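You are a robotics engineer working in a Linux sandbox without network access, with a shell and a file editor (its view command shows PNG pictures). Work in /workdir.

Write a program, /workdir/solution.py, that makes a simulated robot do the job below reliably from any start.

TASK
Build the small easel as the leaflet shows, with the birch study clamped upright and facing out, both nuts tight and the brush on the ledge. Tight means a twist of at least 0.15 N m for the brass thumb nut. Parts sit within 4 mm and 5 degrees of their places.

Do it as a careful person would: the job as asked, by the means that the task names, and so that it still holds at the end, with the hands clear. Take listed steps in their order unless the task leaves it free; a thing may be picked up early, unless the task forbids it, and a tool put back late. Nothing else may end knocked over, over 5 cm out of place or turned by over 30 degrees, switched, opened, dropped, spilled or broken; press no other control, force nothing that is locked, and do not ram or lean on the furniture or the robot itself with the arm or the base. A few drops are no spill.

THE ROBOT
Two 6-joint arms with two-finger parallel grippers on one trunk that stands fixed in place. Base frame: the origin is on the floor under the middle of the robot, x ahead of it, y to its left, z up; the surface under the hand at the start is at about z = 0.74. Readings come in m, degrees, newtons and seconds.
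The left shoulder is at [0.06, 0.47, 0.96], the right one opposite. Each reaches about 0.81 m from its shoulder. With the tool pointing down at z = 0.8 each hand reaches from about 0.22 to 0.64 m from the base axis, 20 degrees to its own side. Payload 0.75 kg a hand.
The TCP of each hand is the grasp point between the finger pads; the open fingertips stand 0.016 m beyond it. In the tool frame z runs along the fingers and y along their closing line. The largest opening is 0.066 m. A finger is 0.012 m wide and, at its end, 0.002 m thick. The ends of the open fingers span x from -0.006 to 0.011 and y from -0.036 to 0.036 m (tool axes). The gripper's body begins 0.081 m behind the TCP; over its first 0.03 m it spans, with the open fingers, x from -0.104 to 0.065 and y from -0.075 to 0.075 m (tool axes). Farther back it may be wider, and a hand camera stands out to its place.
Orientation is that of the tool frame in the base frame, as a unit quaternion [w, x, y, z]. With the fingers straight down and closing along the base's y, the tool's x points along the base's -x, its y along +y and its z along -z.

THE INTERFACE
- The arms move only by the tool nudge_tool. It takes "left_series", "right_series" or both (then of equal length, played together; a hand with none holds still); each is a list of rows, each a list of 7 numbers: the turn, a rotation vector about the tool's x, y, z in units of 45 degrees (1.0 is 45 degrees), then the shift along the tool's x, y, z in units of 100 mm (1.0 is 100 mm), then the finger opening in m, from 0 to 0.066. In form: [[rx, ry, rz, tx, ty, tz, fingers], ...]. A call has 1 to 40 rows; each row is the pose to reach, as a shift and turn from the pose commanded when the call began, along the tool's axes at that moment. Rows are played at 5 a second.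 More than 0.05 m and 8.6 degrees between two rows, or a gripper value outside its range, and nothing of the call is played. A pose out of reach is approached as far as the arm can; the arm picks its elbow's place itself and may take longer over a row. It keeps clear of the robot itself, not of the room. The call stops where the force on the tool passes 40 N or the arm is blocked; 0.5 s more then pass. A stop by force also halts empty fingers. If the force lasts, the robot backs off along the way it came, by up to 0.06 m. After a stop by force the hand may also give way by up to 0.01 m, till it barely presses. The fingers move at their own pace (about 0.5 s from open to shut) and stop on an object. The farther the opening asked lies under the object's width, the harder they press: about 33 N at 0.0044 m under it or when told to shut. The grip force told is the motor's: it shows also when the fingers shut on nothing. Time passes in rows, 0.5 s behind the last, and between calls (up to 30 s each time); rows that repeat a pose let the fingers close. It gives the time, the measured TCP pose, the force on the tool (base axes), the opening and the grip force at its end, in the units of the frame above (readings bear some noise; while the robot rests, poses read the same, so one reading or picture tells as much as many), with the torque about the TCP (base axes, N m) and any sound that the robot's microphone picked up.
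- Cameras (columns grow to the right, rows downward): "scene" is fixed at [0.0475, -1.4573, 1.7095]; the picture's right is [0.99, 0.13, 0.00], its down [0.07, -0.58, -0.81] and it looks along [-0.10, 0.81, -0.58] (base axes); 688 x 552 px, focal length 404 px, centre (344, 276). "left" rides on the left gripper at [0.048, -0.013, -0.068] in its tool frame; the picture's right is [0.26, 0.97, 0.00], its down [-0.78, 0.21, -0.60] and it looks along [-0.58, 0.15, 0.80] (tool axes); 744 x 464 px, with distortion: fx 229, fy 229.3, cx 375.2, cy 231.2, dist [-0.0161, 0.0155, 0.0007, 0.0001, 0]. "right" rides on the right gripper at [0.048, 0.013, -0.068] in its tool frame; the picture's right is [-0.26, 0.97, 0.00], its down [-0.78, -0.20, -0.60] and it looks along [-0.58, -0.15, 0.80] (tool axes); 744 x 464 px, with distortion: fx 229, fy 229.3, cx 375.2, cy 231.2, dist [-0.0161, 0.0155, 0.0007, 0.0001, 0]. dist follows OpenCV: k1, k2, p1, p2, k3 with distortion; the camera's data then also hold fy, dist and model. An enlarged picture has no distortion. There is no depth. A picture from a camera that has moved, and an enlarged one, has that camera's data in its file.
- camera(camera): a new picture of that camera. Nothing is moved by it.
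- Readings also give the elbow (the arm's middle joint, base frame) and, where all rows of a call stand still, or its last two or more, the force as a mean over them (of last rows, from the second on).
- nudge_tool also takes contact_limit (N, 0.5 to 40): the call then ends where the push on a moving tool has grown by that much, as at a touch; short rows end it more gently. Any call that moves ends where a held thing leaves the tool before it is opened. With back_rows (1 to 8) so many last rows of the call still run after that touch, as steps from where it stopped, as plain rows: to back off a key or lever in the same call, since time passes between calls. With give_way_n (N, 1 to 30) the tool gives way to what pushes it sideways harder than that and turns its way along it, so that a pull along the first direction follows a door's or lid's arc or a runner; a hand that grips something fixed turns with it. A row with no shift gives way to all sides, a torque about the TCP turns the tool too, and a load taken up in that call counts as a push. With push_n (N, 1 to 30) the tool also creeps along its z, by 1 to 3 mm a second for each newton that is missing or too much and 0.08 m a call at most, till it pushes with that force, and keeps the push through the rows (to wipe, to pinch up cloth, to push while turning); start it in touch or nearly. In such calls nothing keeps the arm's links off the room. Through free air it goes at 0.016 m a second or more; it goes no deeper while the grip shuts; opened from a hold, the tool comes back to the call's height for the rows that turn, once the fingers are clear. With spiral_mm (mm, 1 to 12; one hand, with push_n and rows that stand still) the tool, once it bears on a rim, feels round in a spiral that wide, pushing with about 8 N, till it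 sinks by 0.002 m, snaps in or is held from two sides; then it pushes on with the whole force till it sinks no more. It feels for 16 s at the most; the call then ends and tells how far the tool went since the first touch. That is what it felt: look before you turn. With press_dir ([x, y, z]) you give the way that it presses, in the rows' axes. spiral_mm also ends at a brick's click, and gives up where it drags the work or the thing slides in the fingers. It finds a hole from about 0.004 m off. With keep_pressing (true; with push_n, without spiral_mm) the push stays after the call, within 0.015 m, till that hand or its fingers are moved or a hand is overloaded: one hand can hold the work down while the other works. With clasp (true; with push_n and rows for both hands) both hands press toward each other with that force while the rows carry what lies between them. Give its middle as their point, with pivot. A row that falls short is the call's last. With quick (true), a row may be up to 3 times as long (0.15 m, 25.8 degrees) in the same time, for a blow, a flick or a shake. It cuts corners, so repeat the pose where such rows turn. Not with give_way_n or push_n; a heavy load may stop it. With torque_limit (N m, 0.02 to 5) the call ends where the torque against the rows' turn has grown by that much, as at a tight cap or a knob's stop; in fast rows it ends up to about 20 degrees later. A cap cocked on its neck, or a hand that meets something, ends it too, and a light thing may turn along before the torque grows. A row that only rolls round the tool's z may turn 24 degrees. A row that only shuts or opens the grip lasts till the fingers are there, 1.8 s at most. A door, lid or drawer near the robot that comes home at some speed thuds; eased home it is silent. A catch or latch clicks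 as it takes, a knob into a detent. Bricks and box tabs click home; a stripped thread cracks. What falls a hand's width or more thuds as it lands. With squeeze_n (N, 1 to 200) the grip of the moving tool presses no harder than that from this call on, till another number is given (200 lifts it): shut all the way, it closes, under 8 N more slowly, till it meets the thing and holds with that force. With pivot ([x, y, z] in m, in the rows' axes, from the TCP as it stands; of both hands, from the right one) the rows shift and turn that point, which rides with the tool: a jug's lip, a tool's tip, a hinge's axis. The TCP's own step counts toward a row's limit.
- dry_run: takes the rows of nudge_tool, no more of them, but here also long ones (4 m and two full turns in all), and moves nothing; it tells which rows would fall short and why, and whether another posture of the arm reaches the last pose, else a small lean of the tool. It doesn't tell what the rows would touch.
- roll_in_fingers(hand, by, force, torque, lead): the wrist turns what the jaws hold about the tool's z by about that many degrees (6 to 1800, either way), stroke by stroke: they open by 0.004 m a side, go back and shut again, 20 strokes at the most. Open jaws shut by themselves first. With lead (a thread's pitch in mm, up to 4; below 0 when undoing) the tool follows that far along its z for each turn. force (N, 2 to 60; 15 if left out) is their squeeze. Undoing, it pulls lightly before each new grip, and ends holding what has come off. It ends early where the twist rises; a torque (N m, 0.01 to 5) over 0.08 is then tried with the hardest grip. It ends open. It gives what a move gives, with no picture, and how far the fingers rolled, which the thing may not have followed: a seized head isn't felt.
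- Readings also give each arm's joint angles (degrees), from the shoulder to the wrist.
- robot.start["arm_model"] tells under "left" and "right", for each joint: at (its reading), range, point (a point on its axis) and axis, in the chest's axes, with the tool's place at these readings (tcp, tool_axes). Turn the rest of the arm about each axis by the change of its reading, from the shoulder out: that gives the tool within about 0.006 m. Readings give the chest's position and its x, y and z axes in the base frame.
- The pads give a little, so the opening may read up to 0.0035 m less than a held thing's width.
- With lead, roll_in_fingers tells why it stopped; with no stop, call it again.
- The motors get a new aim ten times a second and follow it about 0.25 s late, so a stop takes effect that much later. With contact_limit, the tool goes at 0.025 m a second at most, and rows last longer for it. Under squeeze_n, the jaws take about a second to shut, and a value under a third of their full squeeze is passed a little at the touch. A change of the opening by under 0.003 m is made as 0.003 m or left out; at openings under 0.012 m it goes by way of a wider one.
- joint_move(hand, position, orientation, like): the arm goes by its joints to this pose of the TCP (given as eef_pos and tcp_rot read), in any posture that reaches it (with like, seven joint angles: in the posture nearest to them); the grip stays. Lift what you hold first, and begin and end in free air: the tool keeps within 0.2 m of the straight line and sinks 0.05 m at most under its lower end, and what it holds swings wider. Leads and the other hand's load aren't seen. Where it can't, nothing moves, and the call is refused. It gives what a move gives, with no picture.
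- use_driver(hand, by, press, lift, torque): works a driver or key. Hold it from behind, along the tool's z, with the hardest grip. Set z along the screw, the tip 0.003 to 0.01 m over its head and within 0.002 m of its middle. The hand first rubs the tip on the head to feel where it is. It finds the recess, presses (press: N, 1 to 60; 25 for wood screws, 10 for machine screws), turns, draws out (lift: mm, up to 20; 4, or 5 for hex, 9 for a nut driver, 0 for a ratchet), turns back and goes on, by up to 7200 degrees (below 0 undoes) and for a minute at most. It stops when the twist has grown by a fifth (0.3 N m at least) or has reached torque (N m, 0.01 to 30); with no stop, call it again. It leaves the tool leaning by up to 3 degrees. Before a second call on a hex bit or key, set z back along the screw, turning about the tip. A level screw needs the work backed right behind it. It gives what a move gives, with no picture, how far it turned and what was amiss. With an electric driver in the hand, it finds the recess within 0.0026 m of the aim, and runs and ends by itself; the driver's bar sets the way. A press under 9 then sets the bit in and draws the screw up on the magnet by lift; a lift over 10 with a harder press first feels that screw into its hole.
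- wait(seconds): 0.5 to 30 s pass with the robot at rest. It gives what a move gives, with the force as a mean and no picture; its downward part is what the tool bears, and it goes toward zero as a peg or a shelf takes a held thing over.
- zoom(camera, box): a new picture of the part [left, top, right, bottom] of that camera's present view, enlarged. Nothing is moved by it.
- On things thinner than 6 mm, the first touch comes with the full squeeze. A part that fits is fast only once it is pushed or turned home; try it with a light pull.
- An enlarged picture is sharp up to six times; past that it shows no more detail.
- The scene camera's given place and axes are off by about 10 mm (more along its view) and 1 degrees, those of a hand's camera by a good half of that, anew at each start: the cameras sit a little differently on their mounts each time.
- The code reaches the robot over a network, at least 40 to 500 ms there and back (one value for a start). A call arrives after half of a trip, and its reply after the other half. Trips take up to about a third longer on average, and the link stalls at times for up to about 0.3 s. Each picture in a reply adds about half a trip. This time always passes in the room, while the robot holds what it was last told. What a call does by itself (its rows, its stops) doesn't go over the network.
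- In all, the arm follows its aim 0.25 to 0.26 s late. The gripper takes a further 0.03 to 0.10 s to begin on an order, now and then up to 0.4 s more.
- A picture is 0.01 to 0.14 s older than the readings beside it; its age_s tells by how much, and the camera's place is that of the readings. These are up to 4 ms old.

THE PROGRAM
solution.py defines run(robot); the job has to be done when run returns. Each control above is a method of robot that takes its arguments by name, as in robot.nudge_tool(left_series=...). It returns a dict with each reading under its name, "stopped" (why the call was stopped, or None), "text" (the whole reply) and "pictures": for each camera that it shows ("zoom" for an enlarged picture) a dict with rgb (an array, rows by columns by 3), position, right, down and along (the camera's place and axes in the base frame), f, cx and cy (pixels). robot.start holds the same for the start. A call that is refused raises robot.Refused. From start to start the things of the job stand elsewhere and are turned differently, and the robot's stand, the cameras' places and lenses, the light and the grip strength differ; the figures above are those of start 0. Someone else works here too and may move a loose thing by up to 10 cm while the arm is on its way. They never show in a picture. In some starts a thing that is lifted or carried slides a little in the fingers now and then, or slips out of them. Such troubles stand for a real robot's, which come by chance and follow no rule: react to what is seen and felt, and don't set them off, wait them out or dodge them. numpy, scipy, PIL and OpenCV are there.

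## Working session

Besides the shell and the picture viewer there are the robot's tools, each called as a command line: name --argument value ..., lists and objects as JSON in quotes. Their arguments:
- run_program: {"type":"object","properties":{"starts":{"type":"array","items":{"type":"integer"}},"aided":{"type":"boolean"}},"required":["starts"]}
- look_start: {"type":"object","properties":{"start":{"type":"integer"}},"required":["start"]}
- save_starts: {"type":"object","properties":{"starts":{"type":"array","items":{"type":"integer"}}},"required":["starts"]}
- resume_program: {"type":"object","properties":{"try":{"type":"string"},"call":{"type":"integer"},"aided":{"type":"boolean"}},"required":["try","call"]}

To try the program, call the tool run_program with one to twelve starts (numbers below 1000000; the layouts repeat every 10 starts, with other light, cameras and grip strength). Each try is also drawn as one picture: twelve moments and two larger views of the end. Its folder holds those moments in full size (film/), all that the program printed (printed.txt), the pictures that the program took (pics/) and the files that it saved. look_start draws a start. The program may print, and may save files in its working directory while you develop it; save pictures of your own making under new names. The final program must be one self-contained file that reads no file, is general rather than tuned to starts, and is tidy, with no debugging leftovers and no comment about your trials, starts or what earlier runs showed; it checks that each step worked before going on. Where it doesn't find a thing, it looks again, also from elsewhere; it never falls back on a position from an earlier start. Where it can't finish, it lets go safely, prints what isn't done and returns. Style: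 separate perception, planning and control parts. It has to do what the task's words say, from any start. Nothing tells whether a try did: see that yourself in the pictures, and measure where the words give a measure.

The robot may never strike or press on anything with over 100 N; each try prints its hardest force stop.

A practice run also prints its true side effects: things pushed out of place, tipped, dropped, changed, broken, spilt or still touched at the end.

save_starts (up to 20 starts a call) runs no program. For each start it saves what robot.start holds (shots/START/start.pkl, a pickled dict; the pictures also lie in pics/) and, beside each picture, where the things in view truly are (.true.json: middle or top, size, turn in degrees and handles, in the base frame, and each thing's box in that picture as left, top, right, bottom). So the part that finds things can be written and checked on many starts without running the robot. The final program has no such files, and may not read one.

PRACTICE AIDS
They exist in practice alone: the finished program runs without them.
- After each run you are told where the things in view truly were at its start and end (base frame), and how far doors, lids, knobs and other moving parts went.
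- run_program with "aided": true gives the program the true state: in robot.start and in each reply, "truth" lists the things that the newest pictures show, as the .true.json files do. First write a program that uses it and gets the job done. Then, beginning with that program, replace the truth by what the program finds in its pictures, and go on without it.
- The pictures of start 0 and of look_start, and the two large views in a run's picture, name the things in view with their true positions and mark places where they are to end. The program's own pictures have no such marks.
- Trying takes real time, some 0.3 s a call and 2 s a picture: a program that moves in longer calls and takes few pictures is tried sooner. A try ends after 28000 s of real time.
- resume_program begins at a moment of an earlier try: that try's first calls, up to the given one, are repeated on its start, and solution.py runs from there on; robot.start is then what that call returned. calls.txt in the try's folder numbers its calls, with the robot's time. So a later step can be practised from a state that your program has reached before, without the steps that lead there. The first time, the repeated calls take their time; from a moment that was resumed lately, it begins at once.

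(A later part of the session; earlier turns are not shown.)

```bash
cd /workdir && cp -r src backup/src_8 && cat src/j_*.py src/k_*.py
```

```text
# ============================================================================
# PLANNING 2: where each part goes, and the ways to hold it
# ============================================================================

# seats: poses in the sockets' axes. gates: the heights over its seat at which the part meets a hole or a post.
# tips: where along its y it does so. leeway: how far off they may be. drop: the height at which it is let go.
# alike: moves from the seat that will do as well. mass: in kilograms.
Fitting = collections.namedtuple("Fitting", "seats gates tips leeway drop alike mass")
HALF_TURNS, BOTH_POSTS = [np.eye(4), rz(180)], (POST_GAP, -POST_GAP)
ALONG_GROOVE = [shift(y=y) for y in (0, -0.04, -0.05, -0.06, -0.07)]
FITTINGS_OF = {
    "upright": Fitting([shift(0, y, -SOCKET_DEPTH) for y in BOTH_POSTS], [SOCKET_DEPTH], [0], 0.002, 0, HALF_TURNS, 0.04),
    "ledge": Fitting([np.eye(4)], [0.201, 0.175], BOTH_POSTS, 0.0028, 0, [np.eye(4)], 0.11),
    "mast": Fitting([shift(z=-SOCKET_DEPTH)], [SOCKET_DEPTH + 0.0135], [0], 0.0028, 0, HALF_TURNS, 0.05),
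    "study": Fitting([shift(-0.0148, 0, 0.0135)], [0.007], (0.06, -0.02), 0.0016, 0, ALONG_GROOVE, 0.16),
    "clamp": Fitting([shift(z=0.1385)], [0.0815], [0], 0.0028, 0, HALF_TURNS, 0.035),
    "rail": Fitting([shift(z=0.175)], [0.045, 0.026], BOTH_POSTS, 0.0018, 0, HALF_TURNS, 0.045),
    "nut": Fitting([shift(0, y, 0.189) for y in BOTH_POSTS], [0.005], [0], 0.0014, 0.007, [rz(a) for a in range(0, 360, 15)], 0.05),
    "brush": Fitting([shift(-0.0305, 0, 0.0189)], [0.008], BOTH_POSTS, 0.003, 0.016, [ry(a) for a in range(0, 360, 10)], 0.01),
}
STAND_OFF, LIFT, HOVER = 0.05, 0.055, 0.025
NUT_PINCH = PINCH * [0.5, 1, 1]


def opening_for(width):
    return np.minimum(width + np.where(width < 0.011, 0.008, 0.013), FULLY_OPEN)


class Grasps:
    """Poses of the tool in a part's axes, the part's width between the fingers, and a cost for each."""

    def __init__(self, poses, widths, costs):
        self.poses, self.widths, self.costs = np.array(poses), np.array(widths), np.array(costs)
        self.openings = opening_for(self.widths)

    def __len__(self):
        return len(self.poses)

    def __getitem__(self, index):
        index = np.atleast_1d(index)
        return Grasps(self.poses[index], self.widths[index], self.costs[index])

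    def best(self, costs, count):
        """The cheapest, at these further costs."""
        total = self.costs + costs
        order = np.argsort(total, kind="stable")[:min(count, np.isfinite(total).sum())]
        return Grasps(self.poses[order], self.widths[order], total[order])

    def varied(self, count):
        """The indices of the first few that differ clearly from one another."""
        points, free, chosen = apply_each(self.poses, PINCH), np.ones(len(self), bool), []
        while free.any() and len(chosen) < count:
            chosen.append(free.argmax())
            alike = np.einsum("nij,ij->nj", self.poses[:, :3, 1:3], self.poses[chosen[-1], :3, 1:3]).min(axis=1) > 0.8
            free &= ~alike | (np.linalg.norm(points - points[chosen[-1]], axis=1) > 0.015)
        return chosen

    def twists(self, part, places):
        """For each grasp and place, the torque in N m with which the part's weight tries to swing it between the fingers."""
        levers = np.cross(self.poses[:, :3, 1], SHAPES[part].centre - apply_each(self.poses, PINCH))
        return np.abs(levers @ places[:, 2, :3].T) * 9.8 * FITTINGS_OF[part].mass


def pinches(closing, width, points, step=15, cost=0.0, skews=(0,), pinch=PINCH):
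    """Grasps from all round a closing line, either way up. Width and points are in millimetres."""
    across = unit(np.cross(closing, EX if abs(closing[2]) > 0.9 else EZ))
    first = pose(np.c_[across, closing, np.cross(across, closing)], (0, 0, 0))
    return [(shift(*np.array(point) / 1000) @ first @ ry(angle) @ rx(slant) @ flip @ shift(*-pinch), width / 1000, cost + (slant / 9) ** 2)
            for point in points for angle in np.arange(0, 360, step) for slant in skews for flip in HALF_TURNS]


def grasp_table(part):
    if part in ("upright", "mast"):
        points = [(0, 0, z) for z in range(45, 200 if part == "upright" else 240, 20)]
        return pinches(EX, 16, points) + pinches(EY, 18, points)
    if part == "ledge":
        return (pinches(EX, 58, [(-13.85, y, 7.5) for y in (0, 35, -35, 70, -70, 90, -90, 96, -96)], 7.5)
                + pinches(EZ, 20.5, [(-30, 0, 10.25)], cost=1) + pinches(EZ, 13.5, [(6, 35, 6.75), (6, -35, 6.75)], cost=1))
    if part == "study":
        return pinches(EX, 12, [(0, y, z) for y in (0, -15, -30, -45) for z in (70, 95, 112)], 10, skews=(0, 5, -5, 10, -10))
    if part == "clamp":
        return pinches(EY, 50, [(0, 0, 9)], 7.5) + pinches(EX, 56, [(0, 0, 9)], 7.5, cost=0.3)
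    if part == "rail":
        return (pinches(EX, 30, [(0, y, 7.5) for y in (0, 25, -25, 50, -50, 78, -78)], 10)
                + pinches(EZ, 14, [(0, 35, 7), (0, -35, 7)], cost=1))
    if part == "nut":
        return [grasp for a in range(0, 180, 10) for deeper, cost in ((0.0027, 0), (0.0003, 0.25))
                for grasp in pinches(rz(a)[:3, 0], 1000 * NUT_WIDTH, [(0, 0, 10.7)], 7.5, cost, pinch=NUT_PINCH - deeper * EZ)]
    return [grasp for a in range(0, 180, 30) for grasp in pinches(ry(a)[:3, 0], 10.6, [(0, 0, 0)], pinch=PINCH - 0.0015 * EZ)]


def drag_table(part):
    """The study is dragged by an upright edge, the base by a foot."""
    if part == "study":
        return [grasp for z in (35, 50, 65, 90) for grasp in pinches(EX, 12, [(0, -83.5, z), (0, 83.5, z)], 10, abs(z - 55) / 100)]
    return [(tool, width, 8 * abs(x) / 1000 + tool[2, 2] ** 2)
            for x in range(-72, 50, 12) for tool, width, _ in pinches(EY, 24, [(x, -107, 13), (x, 107, 13)], 10)]


@functools.lru_cache(maxsize=None)
def grasps_of(part, dragged=False):
    """The grasps in which the open hand clears the part. For lifting, those near its middle are the cheapest."""
    grasps, itself = Grasps(*zip(*(drag_table if dragged else grasp_table)(part))), Obstacles([(SHAPES[part], np.eye(4))])
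    gaps = [itself.hand_gaps(side, grasps.poses @ shift(z=-back), grasps.openings, 0.003) for side, back in zip(SIDES, (0, 0.025))]
    twists = 0 if dragged else np.linalg.norm(grasps.twists(part, np.array([np.eye(4), rx(90), ry(90)])), axis=1)
    return grasps.best(np.where(np.min(gaps, axis=0) > 0.001, twists / 0.1, np.inf), len(grasps))


def hold_of(name, tool):
    """The tool's pose in a part's axes once the part hangs in the fingers, which turn the study flat between them."""
    about, askew = shift(*apply(tool, PINCH)), np.degrees(np.cross(tool[:3, 1], EX * np.sign(tool[0, 1])))
    return about @ turn(askew) @ inv(about) @ tool if name == "study" else tool


def awkwardness(name, grasps):
    """A cost for seating a part in each of some grasps. A nut must be held straight from above, so that the tool's roll turns it.
    A level hand on the clamp brings its palm close to the study's corner."""
    tilts = np.degrees(np.arccos(np.clip(-grasps.poses[:, 2, 2], -1, 1)))
    if kind(name) == "nut":
        return np.where((tilts < 8) & (np.linalg.norm(grasps.poses[:, :2, 3], axis=1) < 0.005), (tilts / 5) ** 2, np.inf)
    return 2.5 * (name == "clamp") * ramp(tilts, 72, 88)


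def lines_of(places, grasps, lift):
    """For each place and grasp the tool's poses: from the top of the lift down to the grasp, and back from it."""
    tools = places[None, :, None] @ grasps.poses[:, None, None]
    count = 1 + int(np.ceil(np.linalg.norm(lift) / 0.025))
    raised = np.array([shift(*lift * share) for share in np.linspace(1, 0, count)]) @ tools
    backed = tools @ np.array([shift(z=-STAND_OFF * share) for share in (0.5, 1)])
    return np.concatenate([raised, backed], axis=2)


# ============================================================================
# PLANNING 3: the next step that brings a part nearer to its seat, and where to watch from
# ============================================================================

# action: "seat", "hand over" or "lay". place: the part's pose at the end of it. grasp: that of the other hand.
Step = collections.namedtuple("Step", "action cost place grasp")
RESTING = {side: np.array([shift(x, sign * y, z) @ ry(180) for x, y, z in ((0.3, 0.43, 1.06), (0.3, 0.55, 1.1), (0.38, 0.45, 1.13))])
           for side, sign in zip(SIDES, (1, -1))}


class Planner:
    def __init__(self, tracker):
        self.tracker, self.rng = tracker, np.random.default_rng(0)
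        self.setbacks, self.tried = collections.Counter(), collections.defaultdict(list)

    def scenery(self, without=()):
        """The bodies of the room and of all parts that no hand holds."""
        tracker = self.tracker
        bodies = [(ROBOT_AND_TABLE, tracker.place("trunk"))]
        if tracker.knows("board"):
            bodies.append((BEYOND_BOARD, tracker.place("board")))
        free = [name for name in tracker.parts() if name not in without and tracker.parent[name] not in SIDES]
        return bodies + [(shape_of(name), tracker.place(name)) for name in free]

    def arm(self, side, angles=None):
        """The bodies of an arm and of what it holds."""
        tracker = self.tracker
        bodies = arm_bodies(tracker.linkage(side), side, tracker.angles(side) if angles is None else angles, tracker.opening[side])
        return bodies + [(shape_of(name), bodies[-1][1] @ tracker.local[name]) for name in tracker.children(side)]

    def space(self, side, bodies):
        """The room for an arm with what it holds."""
        name = self.tracker.held(side)
        return Space(self.tracker.linkage(side), side, bodies, name and (shape_of(name), self.tracker.local[name]))

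    def stand_off(self, side, tool, opening):
        """How far back along the fingers from a pose of the tool the hand is clear of things, or as clear as it gets."""
        backs, space = STAND_OFF + 0.015 * np.arange(6), self.space(side, self.scenery() + self.arm(OTHER[side]))
        postures = space.linkage.solve(np.array([tool @ shift(z=-back) for back in backs]))
        gaps, within = np.full(len(backs), -FAR), np.isfinite(postures).all(axis=1)
        if not within[0]:
            return STAND_OFF / 2
        gaps[within] = space.gaps(postures[within], opening)
        usable = np.minimum.accumulate(gaps) > min(gaps[0] - 0.002, 0.004)
        return backs[np.where(usable, np.minimum(gaps, PATH_GAP + 0.004) - 0.05 * backs, -1).argmax()]

    def route(self, side, goal, gap=-0.002):
        space, opening = self.space(side, self.scenery() + self.arm(OTHER[side])), self.tracker.opening[side]
        return space.route(self.tracker.angles(side), goal, opening, self.rng) if space.gaps(goal[None], opening)[0] > gap else None

    def costs(self, side, name, grasps, places, lift=EZ * LIFT, without=()):
        """For each grasp and place, the cost of taking the part from there or of setting it down.
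        In the grasp that it is held in, or when no other way was found, the fingers may just touch something."""
        if not len(grasps) or not len(places):
            return np.full((len(grasps), max(1, len(places))), np.inf)
        lines = lines_of(np.array(places), grasps, lift)
        space = Space(self.tracker.linkage(side), side, self.scenery((name, *without)))
        gap = -0.001 if self.setbacks["no way"] or len(grasps) == 1 and self.tracker.parent[name] == side else WORK_GAP
        cost = space.cost_along(lines.reshape(-1, *lines.shape[2:]), np.repeat(grasps.openings, len(places)), gap)
        return cost.reshape(len(grasps), len(places)) + ((grasps.twists(kind(name), np.array(places)) / 0.08) ** 2 if lift.any() else 0)

    # ---- seats

    def easel(self):
        return self.tracker.place("base") @ SOCKETS

    def seats(self, name):
        """The poses in the room, all alike, of the first seat for this kind of part that is still free."""
        tracker, fitting = self.tracker, FITTINGS_OF[kind(name)]
        taken = [tracker.place(other)[:3, 3] for other in tracker.children("base") if kind(other) == kind(name) and other != name]
        seats = [self.easel() @ seat for seat in fitting.seats]
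        seat = next(seat for seat in seats if all(np.linalg.norm(seat[:3, 3] - spot) > 0.03 for spot in taken))
        return seat @ np.array(fitting.alike)

    def way_up(self, name):
        """The way from a seat, for each unit of height. The brush comes in at a slant, as it rolls off the lower finger."""
        return self.easel()[:3, :3] @ (EZ - 0.4 * EX * (name == "brush"))

    def over_seat(self, name, seat, height):
        """The pose at a height over a seat (in the base's axes), with the part's holes round the posts as they really stand."""
        tracker = self.tracker
        place, holes, crossings = shift(*self.way_up(name) * height) @ tracker.place("base") @ seat, [], []
        for post in self.posts(name, seat, height):
            relative = inv(place) @ tracker.place(post)
            crossings.append(relative[:2, 3] - relative[:2, 2] * relative[2, 3] / relative[2, 2])
            holes.append((0, POST_GAP * round(crossings[-1][1] / POST_GAP)))
        if not holes:
            return place
        holes, misses = np.array(holes), np.array(crossings) - holes
        yaw = -(holes[:, 1] @ misses[:, 0]) / (holes[:, 1] @ holes[:, 1] + 1e-9)
        return place @ shift(*misses.mean(axis=0)) @ rz(np.degrees(yaw))

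    def offsets(self, name, seat):
        """Where a part's tips are from their way down to a seat, and how high above it, in the sockets' axes."""
        tips, axes = np.outer(FITTINGS_OF[kind(name)].tips, EY), self.easel()[:3, :3]
        now = apply(self.tracker.place(name), tips)
        height = ((now - apply(self.over_seat(name, seat, 0), tips)) @ axes)[:, 2].mean()
        return (now - apply(self.over_seat(name, seat, height), tips)) @ axes + height * EZ

    def progress(self, name):
        """Tells whether a part is "seated", has "entered" its way down and stuck, or is "loose"."""
        place, fitting = self.tracker.place(name), FITTINGS_OF[kind(name)]
        seat = min(self.seats(name), key=lambda seat: np.dot(apart(seat, place), (1000, 1)))
        offsets, turned = self.offsets(name, inv(self.tracker.place("base")) @ seat), apart(seat, place)[1]
        aside, height = np.abs(offsets[:, :2]).max(), offsets[:, 2].max()
        if aside < 0.004 and height < 0.0035 + fitting.drop * (kind(name) == "nut") and turned < 7:
            return "seated"
        return "entered" if aside < 0.008 and height < fitting.gates[0] + 0.003 and turned < 15 else "loose"

    def approach(self, name):
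        """From where a part comes to its seat, as a shift in the room."""
        fitting = FITTINGS_OF[kind(name)]
        aside = self.easel()[:3, :3] @ (-0.03, 0, 0.01) * (name == "study")
        return shift(*aside + self.way_up(name) * (fitting.gates[0] + fitting.drop + HOVER))

    def posts(self, name, seat, height=0.0):
< truncated lines 249-305 >
...]
        costs += np.nan_to_num(self.way(other, theirs[:, :, 0]) + self.way(side, own[:, :1]))
        scenery = self.scenery((name,))
        for flat in np.argsort(costs, axis=None)[:60]:
            at, index = np.unravel_index(flat, costs.shape)
            if not np.isfinite(costs[at, index]):
                break
            arms = {side: (own[at], grasp.openings[0]), other: (theirs[at, index], wanted.openings[index])}
            gaps = [Obstacles(scenery).gaps_of(shape_of(name), places[at:at + 1])[0] - 0.02]
            for arm, (angles, opening) in arms.items():
                facing = arm_bodies(tracker.linkage(OTHER[arm]), OTHER[arm], arms[OTHER[arm]][0][0], arms[OTHER[arm]][1])
                load = shape_of(name), inv(grasp.poses[0] if arm == side else wanted.poses[index])
                gaps.append(Space(tracker.linkage(arm), arm, facing).gaps(angles, opening).min() - 0.007)
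                gaps.append(Space(tracker.linkage(arm), arm, scenery, load).gaps(angles, opening).min() - PATH_GAP)
            if min(gaps) > 0:
                return Step("hand over", grasp.costs[0] + costs[at, index], places[at], wanted[index])
        return none

    def way(self, side, angles):
        """A small cost for the way that an arm has to go."""
        return 0.3 * np.abs(angles - self.tracker.angles(side)) @ LEVERS

    def spots(self, name, way, count=1500):
        """Free poses on the board at which the part could be laid."""
        board, shape = self.tracker.place("board"), shape_of(name)
        if name == "study":
            return board @ HOLDER[None]
        points = apply(board, np.c_[self.rng.uniform(-BOARD_HALF, BOARD_HALF, (count, 2)), np.zeros(count)])
        yaws = poses(spin(2, self.rng.uniform(0, 360, count)), points * [1, 1, 0])
        places = yaws @ laid(name, way)
        corners = np.einsum("nij,cj->nci", (inv(board) @ places)[:, :2], np.c_[shape.corners.reshape(-1, 3), np.ones(8 * len(shape.corners))])
        places = places[np.all(np.abs(corners) < BOARD_HALF - 0.012, axis=(1, 2))]
        others = [body for body in self.scenery((name, "board")) if body[0] is not ROBOT_AND_TABLE] + [(FITTINGS, board)]
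        return places[Obstacles(others).gaps_of(shape, places, 0.025) > 0.018]

    def lay_for(self, side, name, grasps, takers, spots):
        """Laying the part on one of some spots, from which an arm can take it in one of its grasps (takers)."""
        later = np.full(len(spots), np.inf)
        for arm, wanted in takers.items():
            if len(wanted):
                later = np.minimum(later, (self.costs(arm, name, wanted, spots) + wanted.costs[:, None]).min(axis=0))
        alike = np.array([move for move in FITTINGS_OF[kind(name)].alike if not move[:3, 3].any()])
        if not np.isfinite(later).any():
            return 0, Step("lay", np.inf, None, None)
        slants = ((spots[0] @ alike)[:, 2, :3] @ grasps.poses[:, :3, 2].T).min(axis=0)
        tried = np.argsort(grasps.costs + 10 * np.maximum(slants + 0.7, 0))[:80 if len(alike) < 3 else 12]
        good = np.argsort(later)[:min(120, 12000 // (len(tried) * len(alike)), np.isfinite(later).sum())]
        places = (spots[good, None] @ alike).reshape(-1, 4, 4)
        costs = self.costs(side, name, grasps[tried], places) + grasps.costs[tried, None] + np.repeat(later[good], len(alike))
        index, spot = np.unravel_index(costs.argmin(), costs.shape)
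        return tried[index], Step("lay", costs[index, spot], places[spot], None)

    def lay(self, side, name, grasps, finals):
        takers = {arm: wanted[self.spread_out(wanted, 24)] for arm, wanted in finals.items()}
        return self.lay_for(side, name, grasps, takers, self.spots(name, WAYS_TO_LIE[kind(name)][0])[:400])

    def spread_out(self, grasps, count):
        return self.rng.permutation(min(len(grasps), 4 * count))[:count]

    def lay_aside(self, side, name, grasps, finals, allowed=None):
        """Laying the part the usual way up where the other arm, or failing that this one, gets at it easily."""
        spots = self.spots(name, WAYS_TO_LIE[kind(name)][0])
        spots = spots[:400][allowed(spots[:400])] if allowed and len(spots) else spots[:200]
        sample = self.from_above(name, laid(name, WAYS_TO_LIE[kind(name)][0]))
        takers = {OTHER[side]: sample, side: Grasps(sample.poses, sample.widths, sample.costs + (0.5 if allowed else 3))}
        return self.lay_for(side, name, grasps, takers, spots)

    def lay_over(self, side, name, grasps, finals):
        """Laying the part another way up, from which an arm can take it so as to lay it the usual way."""
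        usual, *others = WAYS_TO_LIE[kind(name)]
        takers = dict.fromkeys(SIDES, self.from_above(name, laid(name, usual), 150))
        options = [self.lay_for(side, name, grasps, takers, self.spots(name, way)[:100]) for way in others]
        return min(options, key=lambda option: option[1].cost, default=(0, Step("lay", np.inf, None, None)))

    def hand_back(self, side, name, grasps, finals):
        """Handing the part over so that it can be laid down, for a fresh start."""
        grasps_above = self.from_above(name, laid(name, WAYS_TO_LIE[kind(name)][0]), 400)
        return self.hand_over(side, name, grasps, {OTHER[side]: grasps_above.best(self.rng.uniform(0, 1, len(grasps_above)), 400)})

    def ways_down(self):
        """The kinds of step that bring a part back onto the board."""
        return self.lay_aside, self.hand_back, self.lay_over

    def choose(self, name, options, steps=None):
        """The simplest kind of step that is open to some arm in one of its grasps (options), at the least cost."""
        finals, best = self.final_grasps(name), None
        for extra, step_with in enumerate(steps or (self.seat, self.hand_over, self.lay, *self.ways_down())):
            if best and (best[0] < extra + 1.5 or extra > 2 and self.setbacks[best[3].action] < 2):
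                break
            for side, grasps in options.items():
                if len(grasps):
                    index, step = step_with(side, name, grasps, finals)
                    cost = step.cost + extra + 1.2 * self.setbacks[step.action]
                    if cost < (best[0] if best else np.inf):
                        best = cost, side, grasps[index], step
        return best and best[1:]

    def first_step(self, name, steps=None):
        """The arm and the grasp that should take up a part, with the Step to follow; or None."""
        grasps, place = grasps_of(kind(name)), self.tracker.place(name)
        whim = self.rng.uniform(0, self.setbacks["pick up"], len(grasps))
        return self.choose(name, {side: grasps.best(self.costs(side, name, grasps, [place])[:, 0] + whim, 400) for side in SIDES}, steps)

    def next_step(self, name, steps=None):
        """The same for a part that is held."""
        side = self.tracker.parent[name]
        grasp = Grasps([inv(self.tracker.local[name])], [self.tracker.opening[side]], [0.0])
        return self.choose(name, {side: grasp}, steps)

    # ---- dragging

    def nut_costs(self, bases):
        """For each pose of the base, the strain of the arm that can best turn both nuts from above."""
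        tools = np.array([[SOCKETS @ seat @ shift(z=height) @ rz(roll) @ ry(180) for seat in FITTINGS_OF["nut"].seats
                           for height in (0.01, 0.055)] for roll in (0, 180)])
        strains = [strain(self.tracker.linkage(side).solve(bases[:, None, None] @ tools)) for side in SIDES]
        return np.maximum(2 * np.min(strains, axis=(0, 2)).max(axis=1), 0.2)

    def lane(self, home, goal_costs):
        """Poses along which the easel can be dragged over the board to the best goal. All have the heading of home."""
        tracker, step = self.tracker, 0.006
        cells = np.stack(np.meshgrid(np.arange(-22, 6), np.arange(-44, 45)), axis=-1).reshape(-1, 2)
        places = home @ poses(np.tile(np.eye(3), (len(cells), 1, 1)), np.c_[cells * step, np.zeros(len(cells))])
        pads = np.array([apply_each(inv(tracker.place("board")) @ places, np.r_[pad, 0]) for pad in rectangle(0, 0, 0.07, 0.116)])
        inside = (BOARD_HALF - np.abs(pads[..., :2])).min(axis=(0, 2))
        loose = [(shape_of(name), tracker.place(name)) for name in tracker.children("room") if name not in ("base", "board")]
        gaps = Obstacles(loose + [(FITTINGS, tracker.place("board"))]).gaps_of(SHAPES["base"], places)
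        prices = 1 + (0.015 / np.maximum(np.minimum(gaps, inside), 0.001)) ** 2
        pairs = cKDTree(cells).query_pairs(2.3, output_type="ndarray")
        lengths = np.linalg.norm(np.diff(cells[pairs], axis=1)[:, 0], axis=1) * step * prices[pairs].mean(axis=1)
        start = np.linalg.norm(places[:, :3, 3] - tracker.place("base")[:3, 3], axis=1).argmin()
        ways, before = dijkstra(coo_matrix((lengths, pairs.T), (len(cells),) * 2), False, start, return_predecessors=True)
        costs = 3 * ways + goal_costs(places) + 0.1 * prices
        chain = [costs.argmin() if np.isfinite(costs.min()) else start]
        while chain[-1] != start:
            chain.append(before[chain[-1]])
        return places[chain[::-1]]

    def foresee(self):
        """A planner for the time when the finished frame has been dragged to where its nuts are turned; and the lane to there."""
        tracker = copy.deepcopy(self.tracker)
        later, home = Planner(tracker), tracker.place("base")
        for name in FRAME:
            tracker.add(name, "base", inv(home) @ later.seats(name)[0], np.zeros((6, 6)))
        lane = later.lane(home, later.nut_costs)
        tracker.local["base"] = lane[-1]
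        return later, lane

    def from_above(self, name, place, count=60):
        """A sample of the grasps that come from above on a part that lies so."""
        every = grasps_of(kind(name))
        steep = every[(place @ every.poses)[:, 2, 2] < -0.6]
        return steep[self.rng.permutation(len(steep))[:count]]

    def handy(self, name, places):
        """For some poses of a part that lie the same way up, whether an arm gets at it easily."""
        grasps = self.from_above(name, places[0])
        return np.min([self.costs(side, name, grasps, places).min(axis=0) for side in SIDES], axis=0) < 0.5

    def grasp_along(self, name, places):
        """The arm and the grasp that can drag a part through the most of some poses, and through how many; or None.
        Pulling is preferred, as the study tends to creep on an easel that is pushed."""
        every, start, riders, options = grasps_of(name, dragged=True), self.tracker.place(name), self.tracker.children(name), []
        pushing = every.poses[:, 1, 3] * (inv(start) @ places[-1])[1, 3] < 0
        for side in SIDES:
            liking = 1.5 * pushing + self.rng.uniform(0, self.setbacks["drag"], len(every))
            grasps = every.best(self.costs(side, name, every, [start], np.zeros(3))[:, 0] + liking, 3000 // len(places))
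            costs = np.maximum.accumulate(self.costs(side, name, grasps, places, np.zeros(3), riders), axis=1) + grasps.costs[:, None]
            costs += np.linspace(6, 0, len(places)) - 1.5 * (np.arange(len(places)) == len(places) - 1)
            if np.isfinite(costs).any():
                index, last = np.unravel_index(costs.argmin(), costs.shape)
                options.append((costs[index, last], side, grasps[index], last + 1))
        return min(options, key=lambda option: option[0])[1:] if options else None

    # ---- views

    def cameras(self, side, foci, distances, elevations, pitches, count=1500):
        """Camera poses within reach that have a focus so far above the picture's middle; their postures and costs."""
        rng, mount = self.rng, self.tracker.local[side + " camera"]
        around = spin(2, rng.uniform(0, 360, count)) @ spin(1, 90 + rng.uniform(*elevations, count))
        turns = around @ spin(2, rng.uniform(0, 360, count)) @ spin(0, -rng.uniform(*pitches, count))
        cameras = poses(turns, rng.choice(foci, count) - around[:, :, 2] * rng.uniform(*distances, (count, 1)))
        angles = self.tracker.linkage(side).solve(cameras @ inv(mount))
        within = np.isfinite(angles).all(axis=1)
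        return cameras[within], angles[within], strain(angles[within]) + self.way(side, angles[within])

    def free_among(self, side, angles, costs, bodies, count):
        """The indices of the cheapest postures that keep clear of some bodies."""
        order = np.argsort(costs)[:4 * count]
        return order[self.space(side, bodies).gaps(angles[order], self.tracker.opening[side]) > PATH_GAP + 0.006][:count]

    def overview(self, side, points, wants, shown):
        """High postures, the best first, that show most of some points by how much each is wanted; and that amount.
        shown tells for points in the camera's axes whether they are in its open view."""
        cameras, angles, costs = self.cameras(side, points[wants > 0.2 * wants.max()], (0.25, 0.46), (50, 90), (0, 35), 2500)
        local = np.einsum("npi,nij->npj", points - cameras[:, None, :3, 3], cameras[:, :3, :3])
        sharpness = ramp((cameras[:, 2, 3, None] - BOARD_TOP) / (local ** 2).sum(axis=2), 0.8, 2.2)
        gains = (shown(local) * sharpness) @ wants * (cameras[:, 2, 3] > BOARD_TOP + 0.24) / (1 + 0.3 * costs)
        best = self.free_among(side, angles, -gains, self.scenery(), 5)
        return angles[best], gains[best].max(initial=0)

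    def view(self, side, focus, subjects, distances=(0.12, 0.32), elevations=(5, 80), busy=(), used=()):
        """Postures, the best first, from which a camera sees the edges of some bodies (subjects) near the focus.
        They keep clear of the busy bodies, and differ from the camera positions already used."""
        bodies = self.scenery() + self.arm(OTHER[side])
        cameras, angles, costs = self.cameras(side, [focus], distances, elevations, (20, 33))
        best = self.free_among(side, angles, costs, bodies + list(busy), 70)
        cameras, angles, costs = cameras[best], angles[best], costs[best]
        solids = [solid for shape, place in bodies[2:] for solid in shape.solids_at(place)]
        for k, eye in enumerate(cameras[:, :3, 3]):
            costs[k] += 6 * np.linalg.norm(eye - focus) + sum(max(0, 2 - angle_between(eye - focus, old - focus) / 25) for old in used)
            moved = [(np.c_[planes[:, :3], planes[:, 3] - planes[:, :3] @ eye], centre - eye, radius) for planes, centre, radius in solids]
            for shape, place in subjects:
                points, _, _, seen = shape.contour(apply(inv(place), eye))
                points = apply(place, points)
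                near = np.argsort(np.linalg.norm(points - focus, axis=1))[:400:4]
                lengths = np.linalg.norm(np.cross(unit(points[near] - eye), shape.direction[near] @ place[:3, :3].T), axis=1)
                costs[k] -= 1.5 * np.log((lengths * (seen[near] & ~hidden(points[near] - eye, moved))).mean() + 0.02)
        return angles[np.argsort(costs)]
```

```bash
cd /workdir && cat src/h_*.py
```

```text
# ============================================================================
# PERCEPTION 4: looking through the hands' cameras
# ============================================================================

FAIR, GOOD, SUPPORTED = 0.55, 0.76, 0.16


class Eyes:
    """Takes pictures, and brings what they show into the tracker."""

    def __init__(self, robot, tracker):
        self.robot, self.tracker = robot, tracker
        self.lens = {side: Picture(robot.start["pictures"][side]) for side in SIDES}
        self.tint = {side: np.zeros(2) for side in SIDES}

    def picture(self, side, points=None):
        """A picture that is enlarged on some points of the room, or the whole view."""
        lens = self.lens[side]
        middle, half = lens.size / 2, lens.size / 2
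        if points is not None:
            seen = apply(inv(self.tracker.place(side + " camera")), np.reshape(points, (-1, 3)))
            pixels = np.clip(lens.project(seen), 0, lens.size)
            low, high = pixels.min(axis=0) - 8, pixels.max(axis=0) + 8
            half = half * np.clip(((high - low) / lens.size).max(), 1 / 6, 1)
            middle = np.clip((low + high) / 2, half, lens.size - half)
        reply = self.robot.zoom(camera=side, box=[int(round(v)) for v in np.r_[middle - half, middle + half]])
        return Picture(reply["pictures"]["zoom"], self.tint[side])

    def bodies(self, side, without=()):
        """All that can hide a part from a camera: shapes and their poses in the camera's axes."""
        tracker, bodies = self.tracker, []
        for name in tracker.parts():
            if name not in without:
                bodies.append((shape_of(name), tracker.place(name)))
        for arm in (side, OTHER[side]):
            bodies.append((finger_shadows(round(1000 * tracker.opening[arm])), tracker.place(arm)))
        frames = tracker.linkage(OTHER[side]).frames(tracker.angles(OTHER[side]))
        bodies += [(HANDS[OTHER[side]], frames[6]), (LINKS[1], frames[1]), (LINKS[2], frames[2])]
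        back = inv(tracker.place(side + " camera"))
        return [(shape, back @ place) for shape, place in bodies]

    def shadows(self, side, name):
        return [solid for shape, place in self.bodies(side, (name,)) for solid in shape.solids_at(place, 0.0003)]

    def calibrate(self, side):
        """Learns how the camera is mounted from the ends of its own fingers."""
        tracker, camera = self.tracker, side + " camera"
        tips = finger_tips(tracker.opening[side])
        picture = self.picture(side, apply(tracker.place(side), tips.corners * [1.5, 1.25, 1]))
        fit = fit_shape(picture, tips, *tracker.belief(camera, side))
        if fit and fit.quality > GOOD:
            tracker.take(camera, side, fit)
            return True
        return False

    def balance(self, side, picture):
        """Takes the board's colour as grey from now on."""
        grid = np.stack(np.meshgrid(*(np.linspace(-0.9, 0.9, 30) * half for half in BOARD_HALF), [0]), axis=-1).reshape(-1, 3)
        points = apply(self.tracker.belief(side + " camera", "board")[0], grid)
        points = points[(points[:, 2] > 0.05) & picture.contains(picture.project(points), 2)]
        points = points[~hidden(points, self.shadows(side, "board"))]
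        if len(points) > 100:
            self.tint[side] = picture.tint = picture.tint + np.median(picture.hues(picture.sample(picture.project(points)[None])[0]), axis=1)

    def fit(self, side, picture, name, slack, move=np.eye(4)):
        prior, covariance = self.tracker.belief(side + " camera", name)
        return fit_shape(picture, shape_of(name), prior @ move, covariance + slack, self.shadows(side, name))

    def slips(self, name):
        """Long ways that a held part may have slid along the fingers or swung round them, in its own axes."""
        pinch = inv(self.tracker.local[name]) @ shift(*PINCH)
        length = np.eye(3)[shape_of(name).size.argmax()]
        swings = [pinch @ ry(sign * angle) @ inv(pinch) for angle in (18, 36, 54, 72) for sign in (1, -1)]
        return swings + [shift(*sign * way * length) for way in (0.015, 0.03, 0.045) for sign in (1, -1)]

    def slacks(self, name):
        """How far a part may have got from where it was: left alone, after a touch, and after a slip or a push."""
        shape, tracker = shape_of(name), self.tracker
        parent = tracker.parent[name]
        if parent in SIDES:
            carry = adjoint(inv(tracker.local[name]) @ shift(*PINCH))
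            widths = (0.1, 0.1), ((1.2, 0.2, 1.2), (0.6, 2, 0.6)), ((5, 1, 5), (4, 9, 3))
            return [carry @ spread(*width) @ carry.T for width in widths]
        if parent == "base":
            widths = (0.02, 0.02), (0.3, 0.3), (3, 3)
        elif name in ("base", "board"):
            widths = (0, 0), ((0.5, 0.5, 0), (0, 0, 0.2)), ((7, 7, 0), (0, 0, 4))
        else:
            widths = (0.02, 0.02), ((1.5, 1.5, 0.1), (0.1, 0.1, 1)), ((8, 8, 3), (5, 5, 8))
        return [shape.spread(*width, inv(tracker.place(name))) for width in widths]

    def measure(self, side, picture, name, touched=False):
        """Refines a part's pose, and tells whether the picture confirmed it. None where too little of the part is in view."""
        def worth(fit):
            return fit.quality - 0.35 * (touched and name != "base" and fit.support < SUPPORTED)

        slacks = self.slacks(name)
        best, used = self.fit(side, picture, name, slacks[touched]), slacks[touched]
        if best is None or best.count < 12:
            return None
        tries = [(np.eye(4), 0)] if worth(best) < (GOOD if touched else FAIR) else []
        if touched and self.tracker.parent[name] in SIDES:
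            tries += [(move, GOOD) for move in self.slips(name)]
        count = best.count
        for move, least in tries:
            if not least or worth(best) < FAIR + 0.05:
                wide = self.fit(side, picture, name, slacks[2], move)
                if wide and worth(wide) > max(worth(best) + 0.1, least) and wide.count > 0.6 * count:
                    best, used = wide, slacks[2] * (25 if least else 1)
        sound = worth(best) > FAIR
        if sound:
            self.tracker.loosen(name, used)
            self.tracker.take(side + " camera", name, best)
        return sound

    def look(self, side, names, points, touched=()):
        """Measures the base and the named parts in a new picture of some points. Gives the parts that it showed."""
        picture = self.picture(side, points)
        names = [name for name in dict.fromkeys(["base", *names]) if self.tracker.knows(name)]
        return {name for name in names if self.measure(side, picture, name, name in touched)}

    def whole(self, name, grow=0.008):
        """Points of the room that enclose a part."""
        shape = shape_of(name)
        corners = shape.corners.reshape(-1, 3)
        return apply(self.tracker.place(name), corners + np.sign(corners - shape.centre) * grow)

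    def rest(self, name):
        """Tells the tracker that a part lies flat, where it seems to and is well on the board."""
        tracker = self.tracker
        place = tracker.place(name)
        flat, middle = flat_near(name, place), middle_of(name, place)
        margin = min(0.03, shape_of(name).size.max() / 2)
        inside = name in ("base", "board") or np.all(np.abs(apply(inv(tracker.place("board")), middle)[:2]) < BOARD_HALF - margin)
        rise, tilt = middle[2] - middle_of(name, flat)[2], 12 if kind(name) == "nut" else 6
        if name != "brush" and inside and (name == "base" or apart(flat, place)[1] < tilt and -0.015 < rise < 0.005):
            axes = pose(inv(flat), shape_of(name).centre)
            tracker.assume("room", name, flat, spread((200, 200, 0.25), (0.12, 0.12, 200)), axes)

    def shown(self, side, covered, points):
        """Which points (camera axes) are in the camera's whole view, and not at a covered pixel."""
        pixels = self.lens[side].project(points)
        inside = self.lens[side].contains(pixels, 12) & (points[..., 2] > 0.02)
        columns, rows = np.moveaxis(pixels * inside[..., None], -1, 0).astype(int)
        return inside & ~covered[rows, columns]

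    def identify(self, side, name, guesses, least):
        """Enlarges the spot of some guesses (poses in the room) and enters the one that fits, if any does."""
        tracker, shape, camera = self.tracker, shape_of(name), side + " camera"
        reach = np.array(list(itertools.product((-0.014, 0.014), repeat=3)))
        picture = self.picture(side, apply(guesses[0], shape.corners).reshape(-1, 1, 3) + reach)
        back, others = inv(tracker.place(camera)), self.shadows(side, name)
        doubt = shape.spread(8 if name == "base" else 3.5, 3 if shape.size.max() > 0.1 else 8)
        enough = FAIR + (0.07 if kind(name) == "nut" else 0.17)

        def best_of(places):
            fits = [fit_shape(picture, shape, back @ place, doubt, others) for place in places]
            whole = [fit for fit in fits if fit and fit.count > (least - 0.25) * len(Outline(picture, shape, fit.place))]
            return max(whole, key=lambda fit: fit.quality, default=None)

        fit = best_of(guesses)
        if kind(name) == "nut" and not (fit and fit.quality > enough):
            fit = best_of(guesses + leaning_nuts(guesses[0]))
        if not (fit and fit.quality > enough):
            return False
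        tracker.add(name, "room", tracker.place(camera) @ fit.place, shape.spread(40, 10))
        tracker.take(camera, name, fit)
        self.rest(name)
        return True

    def search(self, side, picture, name, covered, thorough):
        """Looks for a part anywhere in the whole view: lying in its usual way or, if thorough, in any.
        Gives the poses at which it may lie but does not show well enough."""
        tracker, camera, hints = self.tracker, self.tracker.place(side + " camera"), []
        solids = [solid for part in tracker.parts() if part not in ("board", name) and tracker.parent[part] != name
                  for solid in shape_of(part).solids_at(tracker.belief(side + " camera", part)[0])]
        if tracker.knows("board") and name not in STANDS:
            solids += FITTINGS.solids_at(tracker.belief(side + " camera", "board")[0])
        zone = zone_over(tracker.place("board"), 0.12 if thorough else 0.03) if tracker.knows("board") else zone_over(IN_FRONT, 0.1)
        explained = covered | silhouette(picture, solids)
        guesses = candidates(picture, camera, name, explained, 4 if thorough else 1, zone)
        if name in STANDS:
            guesses = [tracker.place("board") @ stand for stand in STANDS[name]] + (guesses if thorough or name != "study" else [])
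        if name in tracker.lost:
            guesses = guesses[:8] + [tracker.lost[name]] + guesses[8:]
        least = 0.6 if name == "base" else 0.75 if thorough else 0.9
        for _ in range(4 if thorough else 3 if name in tracker.lost else 2):
            near = [np.linalg.norm(middle_of(name, guess)[:2] - middle_of(name, guesses[0])[:2]) < 0.04 for guess in guesses]
            if guesses and self.shown(side, covered, apply(inv(camera) @ guesses[0], shape_of(name).point)).mean() < least:
                hints.append(guesses[0])
            elif guesses and self.identify(side, name, list(itertools.compress(guesses, near))[:8], least):
                return []
            guesses = [guess for guess, tried in zip(guesses, near) if not tried]
        return hints[:1]

    def covered(self, side, own=False):
        """The pixels of the whole view that the robot covers, or only the camera's own hand."""
        bodies = self.bodies(side, self.tracker.parts())[:1 if own else None]
        return silhouette(self.lens[side], [solid for shape, place in bodies for solid in shape.solids_at(place)])

    def survey(self, side, wanted, thorough=False):
        """Measures all known parts in the whole view and searches it for the wanted ones.
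        Gives points of the room that deserve a better look."""
        tracker, picture, hints = self.tracker, self.picture(side), []
        covered = self.covered(side)[:picture.size[1], :picture.size[0]]
        if not tracker.knows("base"):
            hints = [apply(place, SHAPES["base"].point) for place in self.search(side, picture, "base", covered, False)]
        if not tracker.knows("base"):
            return hints
        if not tracker.knows("board"):
            tracker.add("board", "room", tracker.place("base") @ BOARD_FROM_BASE, spread((12, 12, 0.05), (0.02, 0.02, 2)))
        self.balance(side, picture)
        for name in ["base", "board"] + [name for name in tracker.children("room") if name not in ("base", "board")]:
            self.measure(side, picture, name)
        for name in wanted:
            if not tracker.knows(name):
                hints += [apply(place, shape_of(name).point) for place in self.search(side, picture, name, covered, thorough)]
        return hints
```

```bash
cd /workdir && sed -n 112,178p src/k_*.py
```

```text
        fitting = FITTINGS_OF[kind(name)]
        aside = self.easel()[:3, :3] @ (-0.03, 0, 0.01) * (name == "study")
        return shift(*aside + self.way_up(name) * (fitting.gates[0] + fitting.drop + HOVER))

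    def posts(self, name, seat, height=0.0):
        """The posts that guide a part at a height over its seat (in the base's axes). The rail meets the mast before the studs."""
        tracker = self.tracker
        wanted = {"ledge": "upright", "rail": "mast" if height > 0.035 else "upright", "nut": "upright", "clamp": "mast"}.get(kind(name))
        posts = [post for post in tracker.children("base") if kind(post) == wanted]
        return [post for post in posts if kind(name) != "nut" or abs(tracker.local[post][1, 3] - seat[1, 3]) < 0.03]

    def seating_costs(self, side, name, grasps):
        """For each grasp and each of the seat's poses. A pose of the hand that has been tried in vain costs more."""
        fitting, seats = FITTINGS_OF[kind(name)], self.seats(name)
        drop = self.way_up(name) * fitting.drop
        extra = awkwardness(name, grasps)
        costs, usable = extra[:, None] + 10 * np.abs(np.array(fitting.alike)[:, 1, 3]), np.isfinite(extra)
        costs[usable] += self.costs(side, name, grasps[usable], shift(*drop) @ seats, self.approach(name)[:3, 3] - drop)
        for tool in self.tried[name] if kind(name) != "nut" else ():
            costs += 1.5 * np.all(np.abs(seats @ grasps.poses[:, None] - tool)[..., :3, 2:] < (0.25, 0.015), axis=(2, 3))
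        return costs

    def final_grasps(self, name):
        """For each arm the best grasps in which it can seat the part."""
        grasps = grasps_of(kind(name))
        return {side: grasps.best(self.seating_costs(side, name, grasps).min(axis=1), 400) for side in SIDES}

    # ---- steps with a part in the hand: each gives, for the best of some grasps, its index and the Step

    def seat(self, side, name, grasps, finals):
        costs = self.seating_costs(side, name, grasps) + grasps.costs[:, None]
        index, seat = np.unravel_index(costs.argmin(), costs.shape)
        return index, Step("seat", costs[index, seat], self.seats(name)[seat], None)

    def hand_over(self, side, name, grasps, finals):
        best = 0, Step("hand over", np.inf, None, None)
        for rank, index in enumerate(grasps.varied(30)):
            if grasps.costs[index] < best[1].cost - 0.5 and (rank < 14 or best[1].place is None):
                step = self.meeting(side, name, grasps[index], finals[OTHER[side]])
                best = min(best, (index, step), key=lambda entry: entry[1].cost)
        return best

    def meeting(self, side, name, grasp, wanted):
        """A pose in the air at which the other hand can take the part in one of the wanted grasps."""
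        tracker, other, none = self.tracker, OTHER[side], Step("hand over", np.inf, None, None)
        if not len(wanted):
            return none
        backs = np.array([shift(z=-back) for back in (0, STAND_OFF / 2, STAND_OFF)])
        giving = grasp.poses[0] @ backs
        giver = Obstacles([(shape, tool) for tool in giving for shape in (HANDS[side], finger_blocks(round(1000 * grasp.openings[0])))])
        gaps = np.min([giver.hand_gaps(other, wanted.poses @ back, wanted.openings, 0.025) for back in backs], axis=0)
        wanted = wanted.best(np.where(gaps > 0.008, 0.01 / np.maximum(gaps, 0.008) - 0.3, np.inf), 24)
        if not len(wanted):
            return none
        turns = Rotation.random(2500, random_state=self.rng).as_matrix()
        middles = self.rng.uniform((0.28, -0.16, 0.93), (0.52, 0.16, 1.18), (len(turns), 3))
        places = poses(turns, middles - turns @ shape_of(name).centre)
        own = tracker.linkage(side).solve(places[:, None] @ giving)
        free = np.isfinite(own).all(axis=(1, 2))
        places, own = places[free], own[free]
        theirs = tracker.linkage(other).solve(places[:, None, None] @ wanted.poses[:, None] @ backs)
        costs = wanted.costs + strain(theirs).max(axis=2) + strain(own).max(axis=1)[:, None]
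        costs += np.nan_to_num(self.way(other, theirs[:, :, 0]) + self.way(side, own[:, :1]))
        scenery = self.scenery((name,))
        for flat in np.argsort(costs, axis=None)[:60]:
            at, index = np.unravel_index(flat, costs.shape)
            if not np.isfinite(costs[at, index]):
```

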